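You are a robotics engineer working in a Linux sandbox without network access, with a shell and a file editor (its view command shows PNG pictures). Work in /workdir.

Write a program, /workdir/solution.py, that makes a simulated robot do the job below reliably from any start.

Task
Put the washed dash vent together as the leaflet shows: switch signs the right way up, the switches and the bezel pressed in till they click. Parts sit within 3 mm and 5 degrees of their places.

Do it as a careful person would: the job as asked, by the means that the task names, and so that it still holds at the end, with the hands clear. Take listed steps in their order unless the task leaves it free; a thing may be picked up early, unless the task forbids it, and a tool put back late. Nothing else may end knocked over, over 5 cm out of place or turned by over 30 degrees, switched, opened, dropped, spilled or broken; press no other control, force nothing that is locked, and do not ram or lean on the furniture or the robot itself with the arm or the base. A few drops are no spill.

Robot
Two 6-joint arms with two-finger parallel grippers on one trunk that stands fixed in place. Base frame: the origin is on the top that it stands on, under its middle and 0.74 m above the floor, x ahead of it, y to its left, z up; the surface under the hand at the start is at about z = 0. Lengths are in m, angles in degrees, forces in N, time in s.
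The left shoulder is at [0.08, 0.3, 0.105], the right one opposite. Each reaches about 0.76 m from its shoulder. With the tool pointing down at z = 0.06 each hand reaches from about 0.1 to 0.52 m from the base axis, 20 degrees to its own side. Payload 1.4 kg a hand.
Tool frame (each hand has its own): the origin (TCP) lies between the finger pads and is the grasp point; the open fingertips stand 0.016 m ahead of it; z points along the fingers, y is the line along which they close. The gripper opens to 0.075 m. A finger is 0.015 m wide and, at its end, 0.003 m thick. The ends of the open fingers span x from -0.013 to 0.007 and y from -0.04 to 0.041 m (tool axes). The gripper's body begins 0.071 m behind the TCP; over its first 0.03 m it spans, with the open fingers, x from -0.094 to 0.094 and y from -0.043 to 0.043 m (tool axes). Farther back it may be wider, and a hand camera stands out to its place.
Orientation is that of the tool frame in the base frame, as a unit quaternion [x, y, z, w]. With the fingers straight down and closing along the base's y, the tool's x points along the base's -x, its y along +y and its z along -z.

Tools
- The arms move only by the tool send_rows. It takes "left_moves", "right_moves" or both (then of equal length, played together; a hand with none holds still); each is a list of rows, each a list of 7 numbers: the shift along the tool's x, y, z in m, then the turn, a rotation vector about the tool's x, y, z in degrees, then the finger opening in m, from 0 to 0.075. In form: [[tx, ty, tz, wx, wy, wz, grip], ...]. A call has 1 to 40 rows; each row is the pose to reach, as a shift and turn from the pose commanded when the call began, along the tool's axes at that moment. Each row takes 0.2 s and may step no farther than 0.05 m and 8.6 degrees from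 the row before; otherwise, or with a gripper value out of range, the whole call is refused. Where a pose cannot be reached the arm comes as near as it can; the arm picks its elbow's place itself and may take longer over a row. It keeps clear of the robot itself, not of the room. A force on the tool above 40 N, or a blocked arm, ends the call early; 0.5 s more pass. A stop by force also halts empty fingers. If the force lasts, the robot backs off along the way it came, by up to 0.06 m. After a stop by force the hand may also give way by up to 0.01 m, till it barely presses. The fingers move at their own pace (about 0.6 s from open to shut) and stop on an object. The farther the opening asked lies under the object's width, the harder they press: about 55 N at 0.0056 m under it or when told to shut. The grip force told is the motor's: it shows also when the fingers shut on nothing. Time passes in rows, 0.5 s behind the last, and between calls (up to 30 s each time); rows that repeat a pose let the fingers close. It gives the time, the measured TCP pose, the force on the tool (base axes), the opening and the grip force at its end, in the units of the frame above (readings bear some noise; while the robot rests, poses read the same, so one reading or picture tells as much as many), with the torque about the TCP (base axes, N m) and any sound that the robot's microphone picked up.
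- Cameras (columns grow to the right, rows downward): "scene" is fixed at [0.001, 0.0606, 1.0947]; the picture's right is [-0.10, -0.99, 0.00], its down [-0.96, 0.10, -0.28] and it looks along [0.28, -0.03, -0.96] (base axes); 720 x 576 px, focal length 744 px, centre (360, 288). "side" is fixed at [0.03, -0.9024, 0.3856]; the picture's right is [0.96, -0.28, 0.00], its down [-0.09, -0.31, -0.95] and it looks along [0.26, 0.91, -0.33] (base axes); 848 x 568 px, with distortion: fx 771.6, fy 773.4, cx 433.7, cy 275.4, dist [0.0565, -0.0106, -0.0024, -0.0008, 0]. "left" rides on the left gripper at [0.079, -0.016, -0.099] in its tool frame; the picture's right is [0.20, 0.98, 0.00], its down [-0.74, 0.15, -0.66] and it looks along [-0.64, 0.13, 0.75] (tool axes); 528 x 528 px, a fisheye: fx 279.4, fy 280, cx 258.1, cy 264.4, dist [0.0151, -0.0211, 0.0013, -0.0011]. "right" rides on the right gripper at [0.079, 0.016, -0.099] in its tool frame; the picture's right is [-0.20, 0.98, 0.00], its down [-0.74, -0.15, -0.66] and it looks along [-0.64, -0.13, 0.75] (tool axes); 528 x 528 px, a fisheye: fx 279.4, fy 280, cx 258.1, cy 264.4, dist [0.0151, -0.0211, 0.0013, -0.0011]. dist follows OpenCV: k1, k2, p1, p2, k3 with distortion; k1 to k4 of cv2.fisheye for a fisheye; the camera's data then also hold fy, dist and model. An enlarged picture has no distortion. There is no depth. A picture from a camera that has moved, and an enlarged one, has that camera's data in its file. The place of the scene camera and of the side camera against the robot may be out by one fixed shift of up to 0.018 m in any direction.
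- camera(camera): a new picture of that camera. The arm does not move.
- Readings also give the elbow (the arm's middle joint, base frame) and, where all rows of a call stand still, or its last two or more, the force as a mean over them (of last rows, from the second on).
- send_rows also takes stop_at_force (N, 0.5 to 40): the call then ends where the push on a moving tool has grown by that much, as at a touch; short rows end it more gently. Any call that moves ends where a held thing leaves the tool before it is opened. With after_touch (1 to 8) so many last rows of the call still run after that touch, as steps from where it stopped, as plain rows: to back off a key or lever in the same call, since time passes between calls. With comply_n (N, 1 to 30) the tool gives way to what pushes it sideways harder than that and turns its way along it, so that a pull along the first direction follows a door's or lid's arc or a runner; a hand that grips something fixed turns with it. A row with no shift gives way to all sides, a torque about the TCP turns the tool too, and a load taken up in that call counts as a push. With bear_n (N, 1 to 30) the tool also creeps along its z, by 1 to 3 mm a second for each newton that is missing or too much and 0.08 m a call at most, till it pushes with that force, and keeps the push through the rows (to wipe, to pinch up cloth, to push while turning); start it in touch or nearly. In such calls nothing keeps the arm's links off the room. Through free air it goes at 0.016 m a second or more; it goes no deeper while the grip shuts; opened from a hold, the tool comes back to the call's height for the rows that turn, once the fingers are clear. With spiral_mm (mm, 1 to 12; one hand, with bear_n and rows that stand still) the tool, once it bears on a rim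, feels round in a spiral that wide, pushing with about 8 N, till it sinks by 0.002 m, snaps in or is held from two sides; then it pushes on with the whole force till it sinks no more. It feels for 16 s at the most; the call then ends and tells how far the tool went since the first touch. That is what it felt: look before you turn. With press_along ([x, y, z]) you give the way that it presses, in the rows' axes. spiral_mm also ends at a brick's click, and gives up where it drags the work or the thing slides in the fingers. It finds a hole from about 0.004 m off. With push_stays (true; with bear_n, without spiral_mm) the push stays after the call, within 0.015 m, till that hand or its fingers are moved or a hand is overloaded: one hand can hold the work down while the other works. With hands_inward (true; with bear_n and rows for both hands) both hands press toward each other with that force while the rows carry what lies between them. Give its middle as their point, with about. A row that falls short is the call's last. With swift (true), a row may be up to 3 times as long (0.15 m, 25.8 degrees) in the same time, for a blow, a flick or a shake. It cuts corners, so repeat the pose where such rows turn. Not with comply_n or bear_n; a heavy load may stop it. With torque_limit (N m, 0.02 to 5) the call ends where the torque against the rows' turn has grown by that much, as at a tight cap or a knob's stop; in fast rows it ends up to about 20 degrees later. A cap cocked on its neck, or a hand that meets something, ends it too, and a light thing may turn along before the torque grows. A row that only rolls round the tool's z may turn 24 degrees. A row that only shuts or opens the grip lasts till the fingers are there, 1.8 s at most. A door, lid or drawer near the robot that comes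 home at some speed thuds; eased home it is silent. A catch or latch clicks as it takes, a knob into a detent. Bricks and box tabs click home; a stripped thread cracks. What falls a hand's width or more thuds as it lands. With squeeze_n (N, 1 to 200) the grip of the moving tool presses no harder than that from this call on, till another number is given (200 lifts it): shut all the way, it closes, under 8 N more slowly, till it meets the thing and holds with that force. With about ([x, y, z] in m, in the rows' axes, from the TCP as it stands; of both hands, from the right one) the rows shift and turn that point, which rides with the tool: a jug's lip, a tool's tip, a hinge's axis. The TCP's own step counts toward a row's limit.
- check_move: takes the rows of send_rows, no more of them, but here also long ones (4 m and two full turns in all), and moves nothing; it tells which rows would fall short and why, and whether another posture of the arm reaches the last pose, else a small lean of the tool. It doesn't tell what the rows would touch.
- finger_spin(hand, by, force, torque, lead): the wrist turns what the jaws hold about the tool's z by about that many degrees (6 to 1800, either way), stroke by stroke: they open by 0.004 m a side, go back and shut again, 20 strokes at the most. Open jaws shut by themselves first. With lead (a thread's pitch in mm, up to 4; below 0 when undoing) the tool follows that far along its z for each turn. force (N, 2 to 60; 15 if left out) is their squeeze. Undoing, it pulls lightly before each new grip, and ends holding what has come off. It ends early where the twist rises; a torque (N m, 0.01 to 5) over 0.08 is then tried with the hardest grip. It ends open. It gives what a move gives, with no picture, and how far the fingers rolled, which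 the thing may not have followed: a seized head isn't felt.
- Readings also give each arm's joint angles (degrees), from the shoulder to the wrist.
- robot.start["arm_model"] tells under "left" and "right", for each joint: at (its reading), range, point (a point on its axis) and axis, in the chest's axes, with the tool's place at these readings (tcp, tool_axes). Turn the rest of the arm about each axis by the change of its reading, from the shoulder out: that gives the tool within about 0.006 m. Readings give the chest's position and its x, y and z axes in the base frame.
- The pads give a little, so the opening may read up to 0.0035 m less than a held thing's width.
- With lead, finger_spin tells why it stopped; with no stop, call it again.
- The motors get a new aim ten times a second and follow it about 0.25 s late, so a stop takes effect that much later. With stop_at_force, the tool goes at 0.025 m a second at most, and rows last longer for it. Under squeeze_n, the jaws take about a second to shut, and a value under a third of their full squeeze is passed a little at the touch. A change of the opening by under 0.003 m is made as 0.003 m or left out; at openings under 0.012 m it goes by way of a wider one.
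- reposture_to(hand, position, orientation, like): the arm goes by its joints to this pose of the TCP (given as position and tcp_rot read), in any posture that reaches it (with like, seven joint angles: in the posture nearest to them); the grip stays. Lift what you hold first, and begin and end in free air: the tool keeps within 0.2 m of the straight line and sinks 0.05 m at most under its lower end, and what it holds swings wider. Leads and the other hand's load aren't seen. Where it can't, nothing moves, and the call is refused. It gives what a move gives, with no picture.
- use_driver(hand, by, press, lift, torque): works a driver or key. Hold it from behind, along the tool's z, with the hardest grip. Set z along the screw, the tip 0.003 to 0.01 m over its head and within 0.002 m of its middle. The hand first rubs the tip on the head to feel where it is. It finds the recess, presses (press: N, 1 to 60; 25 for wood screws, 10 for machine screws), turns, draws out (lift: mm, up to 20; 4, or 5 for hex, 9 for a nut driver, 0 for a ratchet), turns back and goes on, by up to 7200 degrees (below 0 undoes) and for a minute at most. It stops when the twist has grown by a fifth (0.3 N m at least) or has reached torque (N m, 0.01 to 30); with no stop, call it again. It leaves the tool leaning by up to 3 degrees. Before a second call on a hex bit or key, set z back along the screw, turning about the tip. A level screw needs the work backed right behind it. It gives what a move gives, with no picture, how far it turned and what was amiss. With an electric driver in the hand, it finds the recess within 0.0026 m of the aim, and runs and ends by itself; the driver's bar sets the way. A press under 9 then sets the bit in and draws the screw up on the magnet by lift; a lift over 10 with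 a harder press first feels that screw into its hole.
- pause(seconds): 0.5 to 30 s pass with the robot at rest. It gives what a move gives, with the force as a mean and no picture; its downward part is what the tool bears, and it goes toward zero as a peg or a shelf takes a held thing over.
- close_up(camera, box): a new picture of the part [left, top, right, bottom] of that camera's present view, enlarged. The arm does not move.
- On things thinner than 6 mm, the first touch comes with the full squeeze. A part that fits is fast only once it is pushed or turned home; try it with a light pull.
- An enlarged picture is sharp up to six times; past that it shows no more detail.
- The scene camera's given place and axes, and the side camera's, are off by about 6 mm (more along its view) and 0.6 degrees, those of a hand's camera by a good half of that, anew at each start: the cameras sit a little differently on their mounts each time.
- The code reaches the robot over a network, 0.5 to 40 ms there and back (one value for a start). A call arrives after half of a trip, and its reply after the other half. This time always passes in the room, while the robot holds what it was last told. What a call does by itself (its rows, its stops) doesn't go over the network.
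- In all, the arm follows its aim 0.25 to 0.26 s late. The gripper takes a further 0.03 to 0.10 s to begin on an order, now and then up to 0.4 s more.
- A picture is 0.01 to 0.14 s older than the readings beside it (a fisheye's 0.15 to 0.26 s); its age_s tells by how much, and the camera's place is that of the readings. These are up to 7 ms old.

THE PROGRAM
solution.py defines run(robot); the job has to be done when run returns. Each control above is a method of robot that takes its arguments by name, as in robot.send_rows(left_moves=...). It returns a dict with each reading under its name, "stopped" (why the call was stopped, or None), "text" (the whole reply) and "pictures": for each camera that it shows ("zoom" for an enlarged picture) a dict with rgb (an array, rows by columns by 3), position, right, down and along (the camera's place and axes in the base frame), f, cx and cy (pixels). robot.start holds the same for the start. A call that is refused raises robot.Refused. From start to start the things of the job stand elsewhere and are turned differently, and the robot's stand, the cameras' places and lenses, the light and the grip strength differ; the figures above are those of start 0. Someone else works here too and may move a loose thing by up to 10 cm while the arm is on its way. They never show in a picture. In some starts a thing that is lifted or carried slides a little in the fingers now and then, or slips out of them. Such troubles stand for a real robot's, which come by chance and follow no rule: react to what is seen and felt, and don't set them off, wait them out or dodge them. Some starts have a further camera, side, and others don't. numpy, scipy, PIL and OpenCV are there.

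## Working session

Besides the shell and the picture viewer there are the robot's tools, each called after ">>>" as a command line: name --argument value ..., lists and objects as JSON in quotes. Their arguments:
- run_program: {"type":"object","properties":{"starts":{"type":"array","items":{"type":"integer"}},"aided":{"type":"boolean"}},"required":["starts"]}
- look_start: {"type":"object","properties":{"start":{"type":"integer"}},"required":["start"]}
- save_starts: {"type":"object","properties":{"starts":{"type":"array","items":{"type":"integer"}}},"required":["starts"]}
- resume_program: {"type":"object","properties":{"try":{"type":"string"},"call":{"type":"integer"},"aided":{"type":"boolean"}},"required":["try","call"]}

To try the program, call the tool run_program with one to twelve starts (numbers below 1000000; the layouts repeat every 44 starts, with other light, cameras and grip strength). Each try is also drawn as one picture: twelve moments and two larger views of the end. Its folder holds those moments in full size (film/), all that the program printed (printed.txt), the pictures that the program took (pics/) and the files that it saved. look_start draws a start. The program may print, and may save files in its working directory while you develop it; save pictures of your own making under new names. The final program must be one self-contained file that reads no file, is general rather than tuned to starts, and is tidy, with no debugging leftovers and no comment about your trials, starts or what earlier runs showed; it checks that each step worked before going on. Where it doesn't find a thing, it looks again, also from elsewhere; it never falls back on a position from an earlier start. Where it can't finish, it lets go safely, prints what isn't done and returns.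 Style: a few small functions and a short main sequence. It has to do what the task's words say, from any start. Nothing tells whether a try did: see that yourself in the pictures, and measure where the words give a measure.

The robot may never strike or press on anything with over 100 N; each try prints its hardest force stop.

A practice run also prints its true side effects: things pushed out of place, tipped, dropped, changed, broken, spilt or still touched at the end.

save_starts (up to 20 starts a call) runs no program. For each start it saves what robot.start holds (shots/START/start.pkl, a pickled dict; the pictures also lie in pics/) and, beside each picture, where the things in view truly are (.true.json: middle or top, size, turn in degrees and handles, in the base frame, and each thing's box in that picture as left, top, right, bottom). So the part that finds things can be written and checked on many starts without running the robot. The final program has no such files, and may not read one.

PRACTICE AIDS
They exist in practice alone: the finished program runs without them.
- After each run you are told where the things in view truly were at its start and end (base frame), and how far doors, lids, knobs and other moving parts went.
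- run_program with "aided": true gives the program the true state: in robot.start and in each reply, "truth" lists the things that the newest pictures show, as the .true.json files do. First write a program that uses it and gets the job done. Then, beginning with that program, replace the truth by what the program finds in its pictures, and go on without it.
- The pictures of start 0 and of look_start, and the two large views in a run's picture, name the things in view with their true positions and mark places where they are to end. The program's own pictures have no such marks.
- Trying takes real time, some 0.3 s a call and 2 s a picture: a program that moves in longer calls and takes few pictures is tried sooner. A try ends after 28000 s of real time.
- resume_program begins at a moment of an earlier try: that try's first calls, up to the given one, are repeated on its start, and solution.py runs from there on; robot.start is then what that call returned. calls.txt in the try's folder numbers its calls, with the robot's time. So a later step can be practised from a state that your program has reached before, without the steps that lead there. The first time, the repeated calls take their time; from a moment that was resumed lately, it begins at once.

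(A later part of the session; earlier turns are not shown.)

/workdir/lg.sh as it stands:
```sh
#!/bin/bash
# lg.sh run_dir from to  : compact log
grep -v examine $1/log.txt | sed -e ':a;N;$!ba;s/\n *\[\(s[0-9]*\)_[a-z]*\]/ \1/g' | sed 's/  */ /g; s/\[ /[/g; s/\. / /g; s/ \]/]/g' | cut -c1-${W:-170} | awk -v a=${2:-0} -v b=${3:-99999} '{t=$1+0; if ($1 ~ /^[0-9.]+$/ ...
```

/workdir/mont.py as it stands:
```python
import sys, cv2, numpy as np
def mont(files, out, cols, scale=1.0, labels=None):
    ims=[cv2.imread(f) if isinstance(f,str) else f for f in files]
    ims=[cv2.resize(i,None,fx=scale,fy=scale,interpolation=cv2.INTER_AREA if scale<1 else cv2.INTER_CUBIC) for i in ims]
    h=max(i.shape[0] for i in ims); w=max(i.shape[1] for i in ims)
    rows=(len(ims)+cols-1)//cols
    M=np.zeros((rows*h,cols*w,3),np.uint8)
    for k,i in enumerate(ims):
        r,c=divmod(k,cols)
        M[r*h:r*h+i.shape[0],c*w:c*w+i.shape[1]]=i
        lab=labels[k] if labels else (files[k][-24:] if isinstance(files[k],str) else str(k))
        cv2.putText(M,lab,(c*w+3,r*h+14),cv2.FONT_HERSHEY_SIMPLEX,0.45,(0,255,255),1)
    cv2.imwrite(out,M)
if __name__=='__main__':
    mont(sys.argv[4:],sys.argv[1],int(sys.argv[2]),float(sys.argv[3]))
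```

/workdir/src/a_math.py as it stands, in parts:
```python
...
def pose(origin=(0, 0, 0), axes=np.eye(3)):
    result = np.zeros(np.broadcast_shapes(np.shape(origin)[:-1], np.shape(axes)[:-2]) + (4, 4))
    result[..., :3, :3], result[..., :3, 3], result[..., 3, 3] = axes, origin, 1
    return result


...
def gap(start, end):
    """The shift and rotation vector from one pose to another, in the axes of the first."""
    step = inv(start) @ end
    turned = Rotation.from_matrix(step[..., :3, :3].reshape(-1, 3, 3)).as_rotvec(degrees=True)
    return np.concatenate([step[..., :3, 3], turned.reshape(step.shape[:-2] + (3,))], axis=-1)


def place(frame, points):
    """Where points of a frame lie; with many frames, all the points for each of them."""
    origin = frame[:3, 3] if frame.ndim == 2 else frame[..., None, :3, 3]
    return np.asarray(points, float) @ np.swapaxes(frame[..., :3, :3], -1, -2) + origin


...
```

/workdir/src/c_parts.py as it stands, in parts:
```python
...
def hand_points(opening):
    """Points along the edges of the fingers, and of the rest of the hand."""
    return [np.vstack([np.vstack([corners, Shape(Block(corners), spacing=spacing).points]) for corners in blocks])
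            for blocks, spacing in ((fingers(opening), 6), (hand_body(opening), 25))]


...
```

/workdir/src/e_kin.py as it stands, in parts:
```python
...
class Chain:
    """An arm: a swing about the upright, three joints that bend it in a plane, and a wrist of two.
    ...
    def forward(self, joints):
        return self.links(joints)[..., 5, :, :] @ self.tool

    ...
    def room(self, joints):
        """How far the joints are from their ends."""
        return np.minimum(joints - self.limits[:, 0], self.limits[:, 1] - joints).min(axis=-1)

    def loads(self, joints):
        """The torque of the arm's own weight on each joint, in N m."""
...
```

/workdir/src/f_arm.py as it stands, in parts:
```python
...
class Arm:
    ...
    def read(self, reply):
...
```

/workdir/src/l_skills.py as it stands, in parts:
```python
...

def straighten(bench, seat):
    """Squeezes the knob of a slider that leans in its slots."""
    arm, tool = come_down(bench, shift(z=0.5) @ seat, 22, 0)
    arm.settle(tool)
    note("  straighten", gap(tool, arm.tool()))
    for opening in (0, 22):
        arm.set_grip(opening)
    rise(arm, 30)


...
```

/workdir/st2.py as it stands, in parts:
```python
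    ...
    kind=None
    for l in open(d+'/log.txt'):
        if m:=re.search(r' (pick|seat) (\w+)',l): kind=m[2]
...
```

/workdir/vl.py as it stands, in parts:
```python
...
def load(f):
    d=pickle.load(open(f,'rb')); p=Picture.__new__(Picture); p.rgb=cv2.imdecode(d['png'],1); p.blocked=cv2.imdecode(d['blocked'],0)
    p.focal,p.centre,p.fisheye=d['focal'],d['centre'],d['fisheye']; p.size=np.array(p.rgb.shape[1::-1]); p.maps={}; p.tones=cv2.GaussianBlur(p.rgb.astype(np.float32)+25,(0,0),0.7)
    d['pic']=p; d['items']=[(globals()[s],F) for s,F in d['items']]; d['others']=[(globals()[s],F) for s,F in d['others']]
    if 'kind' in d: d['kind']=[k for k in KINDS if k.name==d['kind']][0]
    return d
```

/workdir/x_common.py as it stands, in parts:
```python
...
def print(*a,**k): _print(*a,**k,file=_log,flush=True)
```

>>> run_program --starts '[6,7,8,9]' --aided true

```text
start 6: the program ran to its end; ended at 1306 s after 869 calls; force stops 0; side effects: none; picture: runs/032_start6/film.png
truly, at the start (base frame, m): short vane middle [0.24, -0.445, 0.016], turned -90.0 degrees; short vane middle [0.272, -0.445, 0.016], turned -90.0 degrees; short vane middle [0.304, -0.445, 0.016], turned -90.0 degrees; short vane middle [0.336, -0.445, 0.016], turned -90.0 degrees; long vane middle [0.25, 0.105, 0.017], turned -90.0 degrees; long vane middle [0.282, 0.105, 0.017], turned -90.0 degrees; long vane middle [0.346, 0.105, 0.017], turned -90.0 degrees; long vane middle [0.41, 0.105, 0.017], turned -90.0 degrees; slider vane middle [0.314, 0.105, 0.02], turned -90.0 degrees; slider vane middle [0.147, 0.024, 0.004], turned 116.0 degrees; vent thumbwheel middle [0.212, -0.556, 0.015], turned 164.0 degrees; vent thumbwheel middle [0.097, -0.461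, 0.015], turned 128.0 degrees; hazard switch middle [0.554, -0.4, 0.014], turned 22.0 degrees; demister switch middle [0.517, -0.524, 0.014], turned 111.0 degrees; lock switch middle [0.55, -0.339, 0.014], turned -14.0 degrees; vent bezel middle [0.388, -0.138, 0.009], turned 85.0 degrees
truly, at the end (base frame, m): short vane middle [0.271, -0.256, 0.031], turned 0.0 degrees; short vane middle [0.27, -0.218, 0.031], turned 0.0 degrees; short vane middle [0.27, -0.084, 0.031], turned 0.0 degrees; short vane middle [0.27, -0.122, 0.031], turned 0.0 degrees; long vane middle [0.293, -0.236, 0.06], turned -90.0 degrees; long vane middle [0.247, -0.237, 0.06], turned -90.0 degrees; long vane middle [0.247, -0.103, 0.06], turned -90.0 degrees; long vane middle [0.293, -0.102, 0.06], turned -90.0 degrees; slider vane middle [0.27, -0.104, 0.063], turned -90.0 degrees; slider vane middle [0.27, -0.236, 0.063], turned 90.0 degrees; vent thumbwheel middle [0.27, -0.039, 0.062], turned -91.0 degrees; vent thumbwheel middle [0.27, -0.301, 0.062], turned -91.0 degrees; hazard switch middle [0.297, -0.17, 0.066], turned -90.0 degrees; demister switch middle [0.27, -0.17, 0.066], turned -90.0 degrees; lock switch middle [0.243, -0.17, 0.066], turned -91.0 degrees; vent bezel middle [0.27, -0.17, 0.066], turned 90.0 degrees
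setback: the left arm fell short (stopped in row 33 (left hand): the arm was blocked; the commanded pose is now the measured one)
setback: the left hand has no room at the slider vane
setback: the left arm fell short (stopped in row 21 (left hand): the arm was blocked; the commanded pose is now the measured one)
setback: the left arm fell short (stopped in row 36 (left hand): the arm was blocked; the commanded pose is now the measured one)
setback: the thumbwheel is not where it was
setback: the lock switch doesn't go in
setback: the lock switch doesn't go in
setback: the right hand missed the bezel
the vent is put together

start 7: the program ran to its end; ended at 1323 s after 854 calls; force stops 0; side effects: none; picture: runs/032_start7/film.png
truly, at the start (base frame, m): short vane middle [0.24, -0.245, 0.016], turned -90.0 degrees; short vane middle [0.272, -0.245, 0.016], turned -90.0 degrees; short vane middle [0.304, -0.245, 0.016], turned -90.0 degrees; short vane middle [0.336, -0.245, 0.016], turned -90.0 degrees; long vane middle [0.25, 0.305, 0.017], turned -90.0 degrees; long vane middle [0.282, 0.305, 0.017], turned -90.0 degrees; long vane middle [0.346, 0.305, 0.017], turned -90.0 degrees; long vane middle [0.41, 0.305, 0.017], turned -90.0 degrees; slider vane middle [0.484, 0.267, 0.004], turned -101.0 degrees; slider vane middle [0.084, 0.168, 0.004], turned 156.0 degrees; vent thumbwheel middle [0.208, -0.21, 0.015], turned -15.0 degrees; vent thumbwheel middle [0.175, -0.117, 0.015], turned 154.0 degrees; hazard switch middle [0.555, -0.274, 0.014], turned 19.0 degrees; demister switch middle [0.631, -0.243, 0.014], turned 142.0 degrees; lock switch middle [0.478, -0.236, 0.014], turned -119.0 degrees; vent bezel middle [0.434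, 0.012, 0.009], turned -94.0 degrees
truly, at the end (base frame, m): short vane middle [0.27, -0.056, 0.031], turned -180.0 degrees; short vane middle [0.27, 0.116, 0.031], turned 180.0 degrees; short vane middle [0.27, 0.078, 0.031], turned 180.0 degrees; short vane middle [0.271, -0.018, 0.031], turned 0.0 degrees; long vane middle [0.247, 0.097, 0.06], turned -90.0 degrees; long vane middle [0.247, -0.038, 0.06], turned -90.0 degrees; long vane middle [0.293, -0.038, 0.06], turned 90.0 degrees; long vane middle [0.293, 0.097, 0.06], turned 90.0 degrees; slider vane middle [0.27, 0.096, 0.063], turned 90.0 degrees; slider vane middle [0.27, -0.037, 0.063], turned 90.0 degrees; vent thumbwheel middle [0.27, 0.161, 0.062], turned -90.0 degrees; vent thumbwheel middle [0.27, -0.101, 0.062], turned 90.0 degrees; hazard switch middle [0.297, 0.03, 0.066], turned -90.0 degrees; demister switch middle [0.27, 0.03, 0.066], turned -90.0 degrees; lock switch middle [0.243, 0.03, 0.066], turned -90.0 degrees; vent bezel middle [0.27, 0.03, 0.066], turned -90.0 degrees
setback: the hazard switch is not where it was
setback: the right hand doesn't get to the hazard switch
setback: the right arm fell short (None)
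the vent is put together

start 8: the program ran to its end; ended at 1318 s after 890 calls; force stops 0; side effects: none; picture: runs/032_start8/film.png
truly, at the start (base frame, m): short vane middle [0.24, -0.245, 0.016], turned -90.0 degrees; short vane middle [0.272, -0.245, 0.016], turned -90.0 degrees; short vane middle [0.304, -0.245, 0.016], turned -90.0 degrees; short vane middle [0.336, -0.245, 0.016], turned -90.0 degrees; long vane middle [0.25, 0.305, 0.017], turned -90.0 degrees; long vane middle [0.282, 0.305, 0.017], turned -90.0 degrees; long vane middle [0.346, 0.305, 0.017], turned -90.0 degrees; long vane middle [0.41, 0.305, 0.017], turned -90.0 degrees; slider vane middle [0.449, 0.405, 0.004], turned 121.0 degrees; slider vane middle [0.147, 0.183, 0.004], turned -150.0 degrees; vent thumbwheel middle [0.478, -0.279, 0.015], turned -68.0 degrees; vent thumbwheel middle [0.215, -0.154, 0.011], turned -87.0 degrees; hazard switch middle [0.495, -0.157, 0.014], turned -62.0 degrees; demister switch middle [0.569, -0.291, 0.014], turned 89.0 degrees; lock switch middle [0.369, -0.152, 0.014], turned 82.0 degrees; vent bezel middle [0.408, 0.08, 0.009], turned -88.0 degrees
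truly, at the end (base frame, m): short vane middle [0.271, 0.116, 0.031], turned -180.0 degrees; short vane middle [0.27, -0.018, 0.031], turned 180.0 degrees; short vane middle [0.27, -0.056, 0.031], turned -180.0 degrees; short vane middle [0.27, 0.078, 0.031], turned 180.0 degrees; long vane middle [0.293, -0.038, 0.06], turned -90.0 degrees; long vane middle [0.247, 0.096, 0.06], turned -90.0 degrees; long vane middle [0.247, -0.038, 0.06], turned -90.0 degrees; long vane middle [0.293, 0.097, 0.06], turned -90.0 degrees; slider vane middle [0.27, 0.097, 0.063], turned 90.0 degrees; slider vane middle [0.27, -0.037, 0.063], turned 90.0 degrees; vent thumbwheel middle [0.27, -0.101, 0.062], turned 90.0 degrees; vent thumbwheel middle [0.27, 0.162, 0.062], turned 90.0 degrees; hazard switch middle [0.297, 0.03, 0.066], turned -90.0 degrees; demister switch middle [0.27, 0.03, 0.066], turned -90.0 degrees; lock switch middle [0.243, 0.03, 0.066], turned -90.0 degrees; vent bezel middle [0.27, 0.03, 0.066], turned -90.0 degrees
setback: the left arm was stopped (stopped in row 4 (left hand): the held thing left the tool; the commanded pose is now the measured one)
setback: the left arm was stopped (stopped in row 4 (left hand): the held thing left the tool; the commanded pose is now the measured one)
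setback: the left arm fell short (None)
setback: the thumbwheel is not where it was
the vent is put together

start 9: the program ran to its end; ended at 1234 s after 807 calls; force stops 0; side effects: none; picture: runs/032_start9/film.png
truly, at the start (base frame, m): short vane middle [0.24, -0.245, 0.016], turned -90.0 degrees; short vane middle [0.272, -0.245, 0.016], turned -90.0 degrees; short vane middle [0.304, -0.245, 0.016], turned -90.0 degrees; short vane middle [0.336, -0.245, 0.016], turned -90.0 degrees; long vane middle [0.25, 0.305, 0.017], turned -90.0 degrees; long vane middle [0.282, 0.305, 0.017], turned -90.0 degrees; long vane middle [0.346, 0.305, 0.017], turned -90.0 degrees; long vane middle [0.41, 0.305, 0.017], turned -90.0 degrees; slider vane middle [0.369, 0.196, 0.004], turned -30.0 degrees; slider vane middle [0.378, 0.305, 0.02], turned -90.0 degrees; vent thumbwheel middle [0.078, -0.052, 0.015], turned -19.0 degrees; vent thumbwheel middle [0.143, 0.102, 0.015], turned -7.0 degrees; hazard switch middle [0.435, -0.245, 0.016], turned -90.0 degrees; demister switch middle [0.477, -0.271, 0.014], turned -148.0 degrees; lock switch middle [0.535, -0.233, 0.014], turned 115.0 degrees; vent bezel middle [0.446, -0.012, 0.009], turned -94.0 degrees
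truly, at the end (base frame, m): short vane middle [0.269, 0.116, 0.031], turned -180.0 degrees; short vane middle [0.27, -0.056, 0.031], turned 180.0 degrees; short vane middle [0.27, 0.078, 0.031], turned 180.0 degrees; short vane middle [0.27, -0.018, 0.031], turned 0.0 degrees; long vane middle [0.293, 0.097, 0.06], turned 90.0 degrees; long vane middle [0.247, 0.097, 0.06], turned 90.0 degrees; long vane middle [0.247, -0.037, 0.06], turned -90.0 degrees; long vane middle [0.293, -0.037, 0.06], turned -90.0 degrees; slider vane middle [0.27, -0.038, 0.063], turned 90.0 degrees; slider vane middle [0.27, 0.097, 0.063], turned -90.0 degrees; vent thumbwheel middle [0.27, 0.161, 0.062], turned 90.0 degrees; vent thumbwheel middle [0.27, -0.101, 0.062], turned 90.0 degrees; hazard switch middle [0.297, 0.03, 0.066], turned -90.0 degrees; demister switch middle [0.27, 0.03, 0.066], turned -90.0 degrees; lock switch middle [0.243, 0.03, 0.066], turned -90.0 degrees; vent bezel middle [0.27, 0.03, 0.066], turned -90.0 degrees
setback: the right hand doesn't get to the short vane
the vent is put together
```

```bash
cd /workdir && cat > sm.py <<'E'
# sm.py RUN... : summary
import sys,glob,re,pickle,numpy as np
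for pat in sys.argv[1:]:
  for d in sorted(glob.glob('runs/%s*'%pat),key=lambda s:(s[:8],int(s.split('start')[1]))):
    L=open(d+'/log.txt').read().splitlines(); steps=[]; last=0; aims=0
    for l in L:
        if ' aim off' in l: aims+=1
        m=re.match(r'\s*([\d.]+) (done|FAILED) (\w+)',l)
        if m: t=float(m[1]); steps.append('%s%s%d/%d'%(m[3][:2],'!' if m[2]=='FAILED' else '',t-last,aims)); last=t; aims=0
    real=[l for l in L if ' real ' in l]
    print(d[5:],' '.join(steps),real and real[-1].split()[-1],'nowatch',sum('watcher None' in l for l in L),'straighten',sum('straighten [' in l for l in L),'astray',sum(' astray ' in l for l in L))
    for l in L:
        if 'SETBACK' in l: print('     ',re.sub(r'\s+',' ',l.split('SETBACK')[0]),re.sub(r"Setback\(|; the commanded.*?\)'\)|\(|\)|'|, \d+",'',l.split('SETBACK')[1])[:170])
E
python3 sm.py 032
```

```text
032_start6 sh112/3 sh61/3 sh59/3 sh57/3 sl60/3 sl124/3 lo68/3 lo75/9 lo56/3 lo35/3 th98/4 th45/4 ha60/4 de60/4 lo231/29 sl3/0 sl2/0 be81/4 sl2/0 sl2/0 1325 nowatch 1 straighten 0 astray 0
       107.2   the left arm fell short stopped in row 33 left hand: the arm was blocked [visit, park, go, travel]
       376.2   the left hand has no room at the slider vane [install, advance, pick, stance]
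       470.1   the left arm fell short stopped in row 21 left hand: the arm was blocked [visit, park, go, travel]
       614.8   the left arm fell short stopped in row 36 left hand: the arm was blocked [visit, park, go, travel]
       720.3   the thumbwheel is not where it was [install, advance, pick, sight]
      1056.9   "the lock switch doesnt go in" [install, advance, fit_in, feel_in]
      1160.2   "the lock switch doesnt go in" [install, advance, fit_in, feel_in]
      1229.7   the right hand missed the bezel [install, advance, pick, close_on]
032_start7 sh108/3 sh70/3 sh67/3 sh49/3 sl114/3 sl101/3 lo70/3 lo56/4 lo55/3 lo66/3 th58/4 th53/4 ha170/4 de104/4 lo64/4 sl15/0 sl2/0 be61/4 sl3/0 sl20/0 1254 nowatch 0 straighten 0 astray 1
       885.6   the hazard switch is not where it was [install, advance, pick, sight]
       926.3   "the right hand doesnt get to the hazard switch" [persist, install, advance, pick]
       934.1   the right arm fell short None [pick, visit, go, travel]
032_start8 sh122/5 sh64/3 sh55/3 sh57/3 sl216/3 sl103/3 lo68/3 lo51/3 lo50/3 lo69/3 th104/4 th53/4 ha57/4 de90/4 lo61/4 sl15/0 sl2/0 be62/4 sl2/0 sl2/0 1287 nowatch 0 straighten 1 astray 0
       332.5   the left arm was stopped stopped in row 4 left hand: the held thing left the tool [advance, pick, rise, glide]
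       373.8   the left arm was stopped stopped in row 4 left hand: the held thing left the tool [advance, pick, rise, glide]
       522.8   the left arm fell short None [pick, visit, go, travel]
       861.3   the thumbwheel is not where it was [persist, install, advance, sight]
032_start9 sh108/3 sh69/3 sh86/3 sh51/3 sl84/3 sl115/3 lo79/5 lo57/3 lo50/3 lo67/3 th41/4 th39/4 ha82/4 de73/4 lo113/5 sl15/0 sl2/0 be70/4 sl15/0 sl2/0 1169 nowatch 0 straighten 2 astray 0
       201.0   "the right hand doesnt get to the short vane" [persist, install, advance, pick]
```

```bash
cd /workdir && W=330 ./lg.sh runs/032_start6 95 112 | cut -c1-330; grep -n "blocked" runs/032_start6/calls.txt | cut -c1-200; sed -n 60,70p runs/032_start6/calls.txt | cut -c1-200; grep -h " across" runs/032_start*/log.txt | sed 's/  */ /g; s/\[ /[/g' | awk 'NR%4==0' | cut -c1-130 | head -40
```

```text
 107.2 CALL 67 {} stopped in row 33 (left hand): the arm was blocked; the commanded pose is now the measured one | left joints allow a turn about the tool's z of: [120.0, -120.0] / stops so far: 1 / stopped in row 33 (left hand): the arm was blocked; the commanded pose is now the measured one
 107.2 SETBACK Setback('the left arm fell short (stopped in row 33 (left hand): the arm was blocked; the commanded pose is now the measured one)') [('visit', 1300), ('park', 1295), ('go', 1291), ('travel', 839)]
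 108.4 CALL 68 {} stopped in row 1 (left hand): the arm was blocked; the commanded pose is now the measured one | left joints allow a turn about the tool's z of: [120.0, -120.0] / stops so far: 2 / stopped in row 1 (left hand): the arm was blocked; the commanded pose is now the measured one
60 90.8 s send_rows
61 92.3 s send_rows
62 94.8 s send_rows
63 96.3 s send_rows
64 97.3 s send_rows
65 98.6 s send_rows
66 99.5 s send_rows
67 107.2 s send_rows
68 108.4 s send_rows
69 109.4 s send_rows
70 112.5 s send_rows
 140.9 across 0.65 0.60 237 [0.4 -0.2 -0.2 0.8 1.3 -0.1] TRUE [0. 47. 91.] err [-0. 0. -0.2] tilt 3/3 yaw -1
 208.8 across 0.58 0.55 233 [0.1 -0. 1. -0.3 1.8 0.1] TRUE [1. -47. 88.] err [0.5 -0.3 -1.5] tilt 0/2 yaw 0
 267.9 across 0.55 0.53 219 [0.3 0. 0.3 -0. 0.2 0. ] TRUE [-1. -86. 67.] err [0.2 -0.3 -2.7] tilt 2/0 yaw 0
 441.9 across 0.74 0.62 280 [1.2 0.1 -1.7 1.2 2.2 0.1] TRUE [-1. -66. 101.] err [-0.5 0.1 -0. ] tilt 2/1 yaw 90
 519.4 across 0.73 0.63 255 [-1. 0.1 -0.2 -1. 0.1 0.1] TRUE [23. 67. 87.] err [-0. -0.5 1. ] tilt 1/0 yaw -90
 573.9 across 0.59 0.56 151 [2.3 0. 1.5 1.1 -0.3 0.6] TRUE [-23. 67. 65.] err [-0.2 -1.4 -2.4] tilt 0/1 yaw -90
 589.1 across 0.61 0.59 196 [0.7 -0. 0.5 -0.8 -1.6 -0.3] TRUE [-23. 67. 66.] err [-0. -0.8 -1.3] tilt 1/1 yaw -90
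 653.6 across 0.72 0.56 258 [-0.6 -0. -0.5 0.4 0. 0.2] TRUE [23. -68. 86.] err [0.2 0.4 0.4] tilt 1/0 yaw -90
 84.7 across 0.53 0.51 218 [0.3 0. 1.1 -0.2 -3.5 -0.1] TRUE [0. 86. 65.] err [0.8 -0. -1.8] tilt 0/3 yaw 180
 214.8 across 0.66 0.58 234 [1. -0.3 0.5 3.1 1.4 -0.2] TRUE [2. -52. 96.] err [-0.5 -0.4 -1.2] tilt 2/4 yaw -1
 273.4 across 0.60 0.55 238 [0.1 0. -0.2 -0.1 1. -0.2] TRUE [-1. -85. 88.] err [-0.1 -0.2 -0.3] tilt 1/1 yaw -179
 388.9 across 0.80 0.64 234 [-0.7 -0. -0.2 0.9 0.6 0.3] TRUE [0. 66. 67.] err [-0.1 1.3 0.2] tilt 1/1 yaw 90
 550.5 across 0.73 0.66 262 [0.6 -0. -1. -0.7 1.5 -0.3] TRUE [24. 71. 96.] err [0.6 0.7 -0.3] tilt 2/2 yaw 91
 615.1 across 0.71 0.61 259 [-0.4 0.1 -0.9 -1.3 0.9 0. ] TRUE [-22. 66. 88.] err [0. 0. 0.7] tilt 0/1 yaw -90
 672.7 across 0.74 0.67 259 [-0.3 0.1 -0.4 -0.7 0.4 0.2] TRUE [22. -67. 86.] err [0.2 0.8 0.3] tilt 0/0 yaw 90
 741.7 across 0.78 0.62 234 [-0.2 0. -0.3 -0.7 0.4 -0.1] TRUE [-23. -68. 66.] err [0.3 0.6 0.7] tilt 0/1 yaw -90
 95.0 across 0.71 0.68 245 [-0.3 0.2 -3.7 -0.9 -1.4 -0.5] TRUE [-4. 86. 95.] err [2.1 -0.4 -3.7] tilt 0/1 yaw -180
 167.4 across 0.67 0.60 208 [0.1 0.1 0. 0.4 0.7 -0.2] TRUE [0. 48. 62.] err [0.1 -0.2 0.2] tilt 0/0 yaw 180
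 267.5 across 0.67 0.65 241 [-0.4 0.1 0.4 -0.8 -0.7 -0.1] TRUE [0. -86. 99.] err [0.3 0.6 -0.3] tilt 2/2 yaw 180
 471.6 across 0.78 0.68 276 [-0.9 -0.1 -0.3 0.9 0.3 0.1] TRUE [-2. 66. 90.] err [0.3 0.7 0.1] tilt 0/0 yaw 90
 598.9 across 0.77 0.66 231 [-0.6 -0.1 0. 0.7 0.5 -0.3] TRUE [0. -67. 67.] err [-0. -0.1 1.1] tilt 1/1 yaw 90
 709.3 across 0.74 0.61 261 [0.2 0. -1.5 -1. 1.1 -0.4] TRUE [-24. 68. 104.] err [0.4 0.4 -0.1] tilt 0/0 yaw -90
 766.0 across 0.74 0.60 259 [-0.2 0.1 -0.4 -0.9 0.1 0. ] TRUE [21. -67. 88.] err [0.1 0.6 0.6] tilt 1/0 yaw -91
 837.4 across 0.78 0.63 217 [-0.3 0.1 -0.4 -1. 0.9 0. ] TRUE [-23. -67. 64.] err [-0.3 -0.5 2. ] tilt 1/1 yaw -90
 143.5 across 0.75 0.71 241 [0.8 -0.1 -1.2 0.6 1.5 -0.1] TRUE [-2. 48. 101.] err [0.5 -0.3 0.4] tilt 2/1 yaw -180
 242.4 across 0.66 0.60 231 [0.2 -0.3 -1.1 0.2 -0.8 -0.4] TRUE [-2. -48. 86.] err [0.2 0.3 0.6] tilt 0/0 yaw 0
 295.6 across 0.71 0.69 208 [-0.1 -0. -0.1 0.8 0.2 -0.1] TRUE [1. -86. 65.] err [-0. 0.2 0.3] tilt 0/0 yaw -180
 466.4 across 0.77 0.66 298 [-0.4 0.1 0.5 1. 1.4 0.4] TRUE [-2. -71. 101.] err [0. 0.3 -0.5] tilt 1/1 yaw 89
 565.5 across 0.70 0.54 259 [-0.3 0. -0.4 -0.5 0.6 -0.4] TRUE [21. 67. 86.] err [0.5 0. -0.1] tilt 0/0 yaw 90
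 623.8 across 0.75 0.57 259 [0.6 -0. -1.5 -0.7 0.9 -0.4] TRUE [-23. 69. 103.] err [0.1 0.7 -0. ] tilt 2/2 yaw 91
 680.3 across 0.67 0.62 261 [-0.7 0. -0.7 -0.3 -0.3 -0.2] TRUE [23. -66. 87.] err [-0.3 0. 0.3] tilt 0/0 yaw -90
 750.7 across 0.74 0.54 227 [-0.3 0.1 -0.4 -1.2 0.8 -0.1] TRUE [-23. -66. 66.] err [0.1 0.2 0.6] tilt 0/1 yaw -90
```

```bash
cd /workdir && grep -h "watcher\|SETBACK" runs/032_start6/log.txt | sed 's/  */ /g' | cut -c1-150; cat > solution.py <<'E'
import numpy as np, cv2
def run(robot):
    s=robot.start
    for k in ('left_joint angles','left_position','left_tcp_rot','left_ft_force','left_elbow','right_joint angles'): print(k,s[k])
    print(s['text'][:1500])
    for c in ('scene','side','left'):
        try: robot.camera(camera=c)
        except Exception as e: print(e)
E
```

```text
 76.6 watcher (array([ 94.3, 293.5, 245. ]), array([ 11.4, 15.1, 111.2, 57.5, 37.3, 73.7]))
 107.2 SETBACK Setback('the left arm fell short (stopped in row 33 (left hand): the arm was blocked; the commanded pose is now the measured one)') [('
 140.9 watcher (array([ 85.6, 255.5, 250. ]), array([21.2, 29. , 84.4, 56.4, 36.5, 45.1]))
 200.9 watcher (array([-14.1, 230.4, 275.1]), array([ 60.4, 15.5, 62. , 64.3, 75.1, -26.3]))
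 259.8 watcher (array([-16.1, 194.3, 272.6]), array([ 63.4, 24.1, 50.4, 66.9, 76.6, -24. ]))
 316.1 watcher (array([-232.2, 287.6, 322.9]), array([ 70.1, -32.3, 102.7, 58.5, 92.3, 60.8]))
 376.2 SETBACK Setback('the left hand has no room at the slider vane') [('install', 1810), ('advance', 1783), ('pick', 1584), ('stance', 1540)]
 441.9 watcher (array([-152.2, 84. , 252.6]), array([ 69.4, -6.9, 125.1, -4.3, 90.4, 102.1]))
 470.1 SETBACK Setback('the left arm fell short (stopped in row 21 (left hand): the arm was blocked; the commanded pose is now the measured one)') [('
 509.4 watcher (array([-131.3, -90.6, 254.1]), array([-36. , -31. , 129.7, 68.7, 37.5, 13.5]))
 565.6 watcher (array([152.6, 226.7, 234.9]), array([ 23.3, 21.5, 106.1, 61.6, 21. , 107.4]))
 614.8 SETBACK Setback('the left arm fell short (stopped in row 36 (left hand): the arm was blocked; the commanded pose is now the measured one)') [('
 646.9 watcher (array([-133.2, 87.4, 252. ]), array([ 71.7, -13.4, 122.8, 10.1, 112.8, 104.9]))
 693.3 watcher None
 720.3 SETBACK Setback('the thumbwheel is not where it was') [('install', 1810), ('advance', 1783), ('pick', 1583), ('sight', 1445)]
1056.9 SETBACK Setback("the lock switch doesn't go in") [('install', 1810), ('advance', 1789), ('fit_in', 1705), ('feel_in', 1688)]
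1160.2 SETBACK Setback("the lock switch doesn't go in") [('install', 1810), ('advance', 1789), ('fit_in', 1705), ('feel_in', 1688)]
1229.7 SETBACK Setback('the right hand missed the bezel') [('install', 1810), ('advance', 1783), ('pick', 1594), ('close_on', 1554)]
```

>>> resume_program --try "032_start6" --call 67

```text
start 6: the program ran to its end; ended at 107 s after 3 calls; force stops 0; side effects: none; picture: runs/033_start6/film.png
truly, at the start (base frame, m): short vane middle [0.24, -0.445, 0.016], turned -90.0 degrees; short vane middle [0.272, -0.445, 0.016], turned -90.0 degrees; short vane middle [0.304, -0.445, 0.016], turned -90.0 degrees; short vane middle [0.336, -0.445, 0.016], turned -90.0 degrees; long vane middle [0.25, 0.105, 0.017], turned -90.0 degrees; long vane middle [0.282, 0.105, 0.017], turned -90.0 degrees; long vane middle [0.346, 0.105, 0.017], turned -90.0 degrees; long vane middle [0.41, 0.105, 0.017], turned -90.0 degrees; slider vane middle [0.314, 0.105, 0.02], turned -90.0 degrees; slider vane middle [0.147, 0.024, 0.004], turned 116.0 degrees; vent thumbwheel middle [0.212, -0.556, 0.015], turned 164.0 degrees; vent thumbwheel middle [0.097, -0.461, 0.015], turned 128.0 degrees; hazard switch middle [0.554, -0.4, 0.014], turned 22.0 degrees; demister switch middle [0.517, -0.524, 0.014], turned 111.0 degrees; lock switch middle [0.55, -0.339, 0.014], turned -14.0 degrees; vent bezel middle [0.388, -0.138, 0.009], turned 85.0 degrees
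truly, at the end (base frame, m): short vane middle [0.24, -0.445, 0.016], turned -90.0 degrees; short vane middle [0.272, -0.445, 0.016], turned -90.0 degrees; short vane middle [0.27, -0.084, 0.031], turned 0.0 degrees; short vane middle [0.336, -0.445, 0.016], turned -90.0 degrees; long vane middle [0.25, 0.105, 0.017], turned -90.0 degrees; long vane middle [0.282, 0.105, 0.017], turned -90.0 degrees; long vane middle [0.346, 0.105, 0.017], turned -90.0 degrees; long vane middle [0.41, 0.105, 0.017], turned -90.0 degrees; slider vane middle [0.314, 0.105, 0.02], turned -90.0 degrees; slider vane middle [0.147, 0.024, 0.004], turned 116.0 degrees; vent thumbwheel middle [0.212, -0.556, 0.015], turned 164.0 degrees; vent thumbwheel middle [0.097, -0.461, 0.015], turned 128.0 degrees; hazard switch middle [0.554, -0.4, 0.014], turned 22.0 degrees; demister switch middle [0.517, -0.524, 0.014], turned 111.0 degrees; lock switch middle [0.55, -0.339, 0.014], turned -14.0 degrees; vent bezel middle [0.388, -0.138, 0.009], turned 85.0 degrees
left_joint angles [-140.1, 23.4, 0.0, 60.5, 75.2, 90.0, 0.3]
left_position [-0.2515, 0.5609, 0.193]
left_tcp_rot [0.925, -0.333, -0.17, -0.062]
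left_ft_force [0.5, 0.2, 0.3]
left_elbow [-0.036, 0.38, 0.347]
right_joint angles [43.8, 6.7, 0.0, 98.8, 68.1, 96.1, 41.2]
clock: 107.2
left_position: [-0.2515, 0.5609, 0.193]
left_tcp_rot: [0.925, -0.333, -0.17, -0.062]
left_ft_force: [0.5, 0.2, 0.3]
left_mean force: [-0.02, -0.52, -2.8]
left_moment: [0.0, -0.01, -0.03]
left_opening: 0.04
left_finger_force: 0.0
left_joint angles: [-140.1, 23.4, 0.0, 60.5, 75.2, 90.0, 0.3]
left_elbow: [-0.036, 0.38, 0.347]
right_position: [0.267, -0.0863, 0.115]
right_tcp_rot: [-0.02, 0.997, -0.001, 0.077]
right_ft_force: [0.9, 0.3, 0.4]
right_mean force: [0.3, 0.03, -1.32]
right_moment: [0.01, 0.02, -0.01]
right_opening: 0.016
right_finger_force: 0.1
right_joint angles: [43.8, 6.7, 0.0, 98.8, 68.1, 96.1, 41.2]
right_elbow: [0.0968, -0.2649, 0.367]
left joints allow a turn about the tool's z of: [120.0, -120.0]
chest position: [0.0, 0.0, 0.1051]
chest axes: [[1.0, 0.0, 0.0], [0.0, 1.0, 0.0], [0.0, 0.0, 1.0]]
stops so far: 1
stopped in row 33 (left hand): the arm was blocked; the commanded pose is now the measured one
```

```bash
cd /workdir && cat > t45.py <<'E'
from lib import *
s=pickle.load(open('shots/6/start.pkl','rb'))
c=Chain(s['arm_model']['left'],pose(np.array(s["chest position"]) * 1000, np.array(s["chest axes"]).T))
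print(c.limits.T)
for j in ((22,60,75),(22,80,60),(22,85,80),(22,95,30),(22,100,0),(22,110,-30),(22,120,-60),(22,70,90),(18,75,88),(15,80,88)):
    q=np.array([-140,*j,90,0.]); T=c.forward(q); L=c.loads(q)
    sag=gap(T,c.forward(q+L*np.array([0,1,1,0,0,0])*0.2))
    hp=place(T,np.vstack(hand_points(40)))
    print(j,T[:3,3].round(),'low %.0f'%hp[:,2].min(),L[1:4],'sag %.1f'%norm(sag[:3]),'room',c.room(q))
E
python3 t45.py; W=200 ./lg.sh runs/032_start8 299 380 | grep -v "locate\|guises" | cut -c1-200 | head -40
```

```text
[[-148.  -88.    2.  -88.    2. -118.]
 [ 173.  118.  175.   88.  178.  118.]]
(22, 60, 75) [-251.  561.  205.] low 188 [7.66 4.6  0.23] sag 14.9 room 8.0
(22, 80, 60) [-249.  559.  116.] low 98 [7.85 4.8  0.1 ] sag 15.6 room 8.0
(22, 85, 80) [-168.  491.  103.] low 86 [ 7.18  4.12 -0.57] sag 10.2 room 8.0
(22, 95, 30) [-291.  595.   67.] low 50 [8.13 5.08 0.5 ] sag 19.4 room 8.0
(22, 100, 0) [-353.  646.  106.] low 67 [8.6  5.54 1.08] sag 24.1 room 8.0
(22, 110, -30) [-374.  664.  138.] low 54 [8.6  5.54 1.4 ] sag 25.2 room 8.0
(22, 120, -60) [-370.  661.  184.] low 61 [8.3  5.25 1.55] sag 23.7 room 8.0
(22, 70, 90) [-180.  501.  163.] low 147 [ 7.22  4.16 -0.44] sag 10.3 room -2.0
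(18, 75, 88) [-171.  494.  164.] low 148 [ 6.72  4.2  -0.41] sag 9.6 room 0.0
(15, 80, 88) [-155.  481.  161.] low 145 [ 6.29  4.18 -0.47] sag 8.7 room 0.0
 311.9 sight any 0.75 0.74 first 0.68 0.67
 311.9 sight slider vane 0.75 0.74 299 [-0.1 0.4 1.3 -9.1 0.4 1.9] TRUE [179 375 4.] err [-1.4 -0.2 0.6] tilt 83/81 yaw 121 s045
 311.9 plan slider vane cost 7.1 first 1.9
 311.9 pick slider vane left [185.4 379.6 6.1] width 25.0 tool z [-0 0 -10.] (0, 0)
 322.1 sight slider vane 0.71 0.70 316 [0.7 0.5 -0.4 0.9 -0 0.1] TRUE [179 375 4.] err [-0.7 0.3 0.4] tilt 83/81 yaw 121 s046
 323.9 reach [-1 0.5 3.3 -0.3 -0.3 -0.2]
 324.8 reach [-1.5 0.9 3.1 -0.5 -0.1 0]
 325.7 reach [-1.1 -0.4 2.9 -0.2 0 -0.3]
 325.7 sight slider vane 0.69 0.67 315 [0.5 -0.1 -0.4 0.7 -0 0.2] TRUE [179 375 4.] err [-0.3 0.2 0.1] tilt 83/82 yaw 121 s047
 327.3 reach [-1.7 1.5 -0.6 0 0 -0.3]
 328.2 reach [-3 1.7 -0 -0 -0.1 -0.3]
 329.2 reach [-2.5 2 0.1 -0.1 -0.1 -0.3]
 331.0 closed 23.5 of 25.0
 332.5 CALL 206 {} stopped in row 4 (left hand): the held thing left the tool; the commanded pose is now the measured one | left joints allow a turn about the tool's z of: [220.0, -20.0] / stopped in 
 332.5 SETBACK Setback('the left arm was stopped (stopped in row 4 (left hand): the held thing left the tool; the commanded pose is now the measured one)') [('advance', 1783), ('pick', 1595), ('rise',
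 340.3 survey [('beze', 137, 50, 17, 0.96), ('slid', 181, 378, 5, 0.69), ('slid', -127, 160, 5, 0.59), ('haza', 225, -188, 28, 0.76), ('demi', 299, -321, 28, 0.77), ('lock', 101, -185, 0, 0.82), ('lon
 360.2 sight any 0.64 0.60 first 0.67 0.66
 360.2 sight slider vane 0.67 0.66 298 [0.1 0.4 -0.4 2 -0.3 0.4] TRUE [173 374 4.] err [-0.4 0.4 0.3] tilt 83/89 yaw 120 s048
 360.2 plan slider vane cost 7.1 first 1.7
 360.2 pick slider vane left [180.7 378.8 4.3] width 25.0 tool z [1.8 -3.3 -9.3] (0, 0)
 366.6 sight any 0.67 0.53 first 0.49 0.35
 366.6 sight slider vane 0.67 0.53 313 [-3.5 3.7 5.7 -6.6 1 3.5] TRUE [173 374 4.] err [-3.8 4 5] tilt 83/83 yaw 120 s049
 369.0 reach [1.1 -1.3 0.6 0.5 -0 0.1]
 369.0 sight slider vane 0.65 0.53 311 [-0.7 -0.2 -0.6 0.1 -0.3 -0.9] TRUE [173 374 4.] err [-4.5 3.9 4.4] tilt 83/83 yaw 120 s050
 370.5 reach [0.8 -0.1 -1.3 -0.1 0.5 -0]
 372.6 closed 23.6 of 25.0
 373.8 CALL 233 {} stopped in row 4 (left hand): the held thing left the tool; the commanded pose is now the measured one | left joints allow a turn about the tool's z of: [30.0, -210.0] / stopped in 
 373.8 SETBACK Setback('the left arm was stopped (stopped in row 4 (left hand): the held thing left the tool; the commanded pose is now the measured one)') [('advance', 1783), ('pick', 1595), ('rise',
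```

```bash
cd /workdir && cat > t46.py <<'E'
import sys,glob,re,numpy as np
np.set_printoptions(precision=1,suppress=True,linewidth=200)
for d in sorted(glob.glob('runs/%s*'%sys.argv[1])):
    L=open(d+'/log.txt').read().splitlines(); seqs=[]; cur=[]; hov=[]
    for l in L:
        if '  reach [' in l: cur.append(np.array(re.findall(r'-?[\d.]+',l.split('[')[1]),float))
        else:
            if cur: seqs.append(cur); cur=[]
            if 'aim off' in l:
                v=np.array(re.findall(r'-?[\d.]+',l.split('[')[1]),float)
                if 14<v[2]<25: hov.append(v)
    last=np.array([s[-1][:3] for s in seqs]); n=np.array([len(s) for s in seqs]); hov=np.array(hov)
    print(d,'reach n',np.bincount(n)[1:],'last>2: %d >3: %d'%((np.linalg.norm(last,axis=1)>2).sum(),(np.linalg.norm(last,axis=1)>3).sum()),'mean',last.mean(0),'sd',last.std(0),'| hover',hov.mean(0)[:3],hov.std(0)[:3])
E
python3 t46.py 032; python3 t46.py 029; W=200 ./lg.sh runs/032_start8 380 525 | grep -v "locate\|guises\|register\|hold\|reach" | cut -c1-200 | head -40
```

```text
runs/032_start6 reach n [28 17 26] last>2: 21 >3: 8 mean [ 0.4 -0.1  0. ] sd [1.5 1.  1.4] | hover [ 0.3  0.4 20.1] [2.  1.5 2.6]
runs/032_start7 reach n [12 12 44] last>2: 34 >3: 17 mean [ 0.1 -0.1  0.5] sd [1.9 1.7 1.3] | hover [-0.7  0.2 20.3] [0.8 0.7 1.8]
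runs/032_start8 reach n [22 15 35] last>2: 25 >3: 10 mean [0.1 0.2 0.5] sd [1.1 1.1 1.4] | hover [ 0.5  0.6 21. ] [1.6 1.3 1.9]
runs/032_start9 reach n [17 15 36] last>2: 31 >3: 14 mean [0.3 0.  0.3] sd [1.4 1.5 1.4] | hover [-0.4  0.1 20.1] [1.3 1.2 1.2]
runs/029_start0 reach n [35 14 55] last>2: 46 >3: 29 mean [ 0.5  0.1 -0.4] sd [2.1 1.4 3.2] | hover [-0.9  0.4 20. ] [1.9 1.  1.6]
runs/029_start1 reach n [38 16 16] last>2: 11 >3: 5 mean [0.1 0.1 0. ] sd [1.1 0.9 1.2] | hover [ 0.1  0.6 19.4] [1.2 0.6 0.7]
runs/029_start2 reach n [33 11 26] last>2: 18 >3: 7 mean [ 0.2 -0.2  0.4] sd [1.3 1.1 1.4] | hover [ 0.1  0.5 19.9] [1.7 0.6 1.4]
runs/029_start3 reach n [31 19 48] last>2: 41 >3: 20 mean [ 0.2 -0.1  0.2] sd [1.9 1.6 1.3] | hover [-1.5 -0.2 19.8] [2.3 1.7 2.2]
runs/029_start4 reach n [31 20 44] last>2: 31 >3: 13 mean [ 0.5 -0.2  0.3] sd [1.5 1.  1.3] | hover [-0.3  0.3 20. ] [1.2 1.  1.3]
runs/029_start5 reach n [31 18 40] last>2: 22 >3: 9 mean [ 0.1  0.2 -0. ] sd [1.2 1.  1.3] | hover [ 0.4  0.5 19.9] [1.1 0.7 1.1]
 382.6 survey [('beze', 137, 50, 17, 0.96), ('slid', 175, 376, 5, 0.6), ('slid', -127, 160, 5, 0.59), ('haza', 225, -188, 28, 0.76), ('demi', 299, -321, 28, 0.76), ('lock', 101, -185, 0, 0.82), ('long
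 402.6 sight any 0.74 0.72 first 0.65 0.61
 402.6 sight slider vane 0.74 0.72 299 [0.1 0.3 1 -4.5 0.2 2.1] TRUE [168 372 4.] err [-1.4 -0.4 0.5] tilt 83/80 yaw 118 s051
 402.6 plan slider vane cost 9.6 first 4.4
 402.6 pick slider vane left [174.7 375.9 6] width 25.0 tool z [1.6 -3.1 -9.4] (0, 0)
 408.9 sight any 0.67 0.62 first 0.67 0.62
 408.9 sight slider vane 0.67 0.62 325 [0.6 0.3 -0 -0.4 0 0.5] TRUE [168 372 4.] err [-0.8 -0.1 0.4] tilt 83/80 yaw 118 s052
 411.5 sight slider vane 0.71 0.67 322 [0.5 0.4 0.7 0 0 0.2] TRUE [168 372 4.] err [-0.3 0.3 1.1] tilt 83/80 yaw 118 s053
 415.9 closed 23.6 of 25.0
 418.3 plan slider vane cost 5.2 first 0.0
 418.3 hand over slider vane from left
 432.7 sight slider vane 0.68 0.58 251 [1.5 5.4 1 -2.3 -3.8 -1] TRUE [23 -25 184.] err [3.3 4.2 -0] tilt 41/49 yaw 20 s056
 437.1 sight slider vane 0.85 0.65 222 [-2.8 -2.8 1.2 -7.3 2.5 0.5] TRUE [23 -25 184.] err [0.8 0.5 0.4] tilt 40/41 yaw 20 s057
 441.5 closed 7.1 of 8.0
 452.7 seat slider vane right [0 67 80.] tool z [-0 3.4 -9.4]
 461.7 watcher (array([-152.1, 224 , 251.4]), array([-40.5, -32.8, 130.5, 77.1, 35.9, 7.5]))
 461.7 across 0.75 0.61 277 [0.9 -0.1 -0.8 1.3 2.6 0.4] TRUE [-1 66 109.] err [0.7 0.2 -0.1] tilt 1/1 yaw 90 s060
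 461.7 aim off [-0.5 0.4 38.1 0.4 1.6 -0.1]
 471.6 across 0.78 0.68 276 [-0.9 -0.1 -0.3 0.9 0.3 0.1] TRUE [-2 66 90.] err [0.3 0.7 0.1] tilt 0/0 yaw 90 s062
 471.6 aim off [-0.2 2 19.3 0 0.4 -0.2]
 474.2 across 0.79 0.63 252 [-0.2 -0.1 -0.2 0.9 0.5 -0] TRUE [0 67 71.] err [0.6 0.5 0.3] tilt 1/1 yaw 90 s064
 474.2 aim off [0.5 -0.3 0.5 -0.3 0.1 0]
 496.2 inspect slider vane seat 0.88 0.81 302 [0.2 -0.6 0.5 5.8 0.2 -0.1] TRUE [0 67 63.] err [0 0 0.2] tilt 8/0 yaw 90 s065
 508.1 straighten [0.7 0.9 -1 -0 0.1 -0.1]
 515.4 inspect slider vane seat 0.94 0.90 297 [0.1 0.1 -0.4 -1 0.1 0] TRUE [0 67 63.] err [0 0 0.2] tilt 0/0 yaw 90 s066
 515.4 done slider vane [0 67.] real 550
 515.4 state 325
 518.0 sight any 0.71 0.67 first 0.63 0.57
 518.0 sight slider vane 0.71 0.67 312 [-2.4 -0.5 5.1 5.9 -0 4.5] TRUE [-123 153 4.] err [-2.1 -1.4 5.3] tilt 83/85 yaw -150 s067
 518.0 plan slider vane cost 9.3 first 4.3
 518.0 pick slider vane left [-129.7 159.6 10] width 25.0 tool z [-1.9 -1.1 -9.8] (0, 0)
 522.8 SETBACK Setback('the left arm fell short (None)') [('pick', 1582), ('visit', 1302), ('go', 1291), ('travel', 839)]
 524.3 plan slider vane cost 10.1 first 4.3
 524.3 pick slider vane left [-129.7 159.6 10] width 25.0 tool z [2.6 1.5 -9.6] (0, 0)
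```

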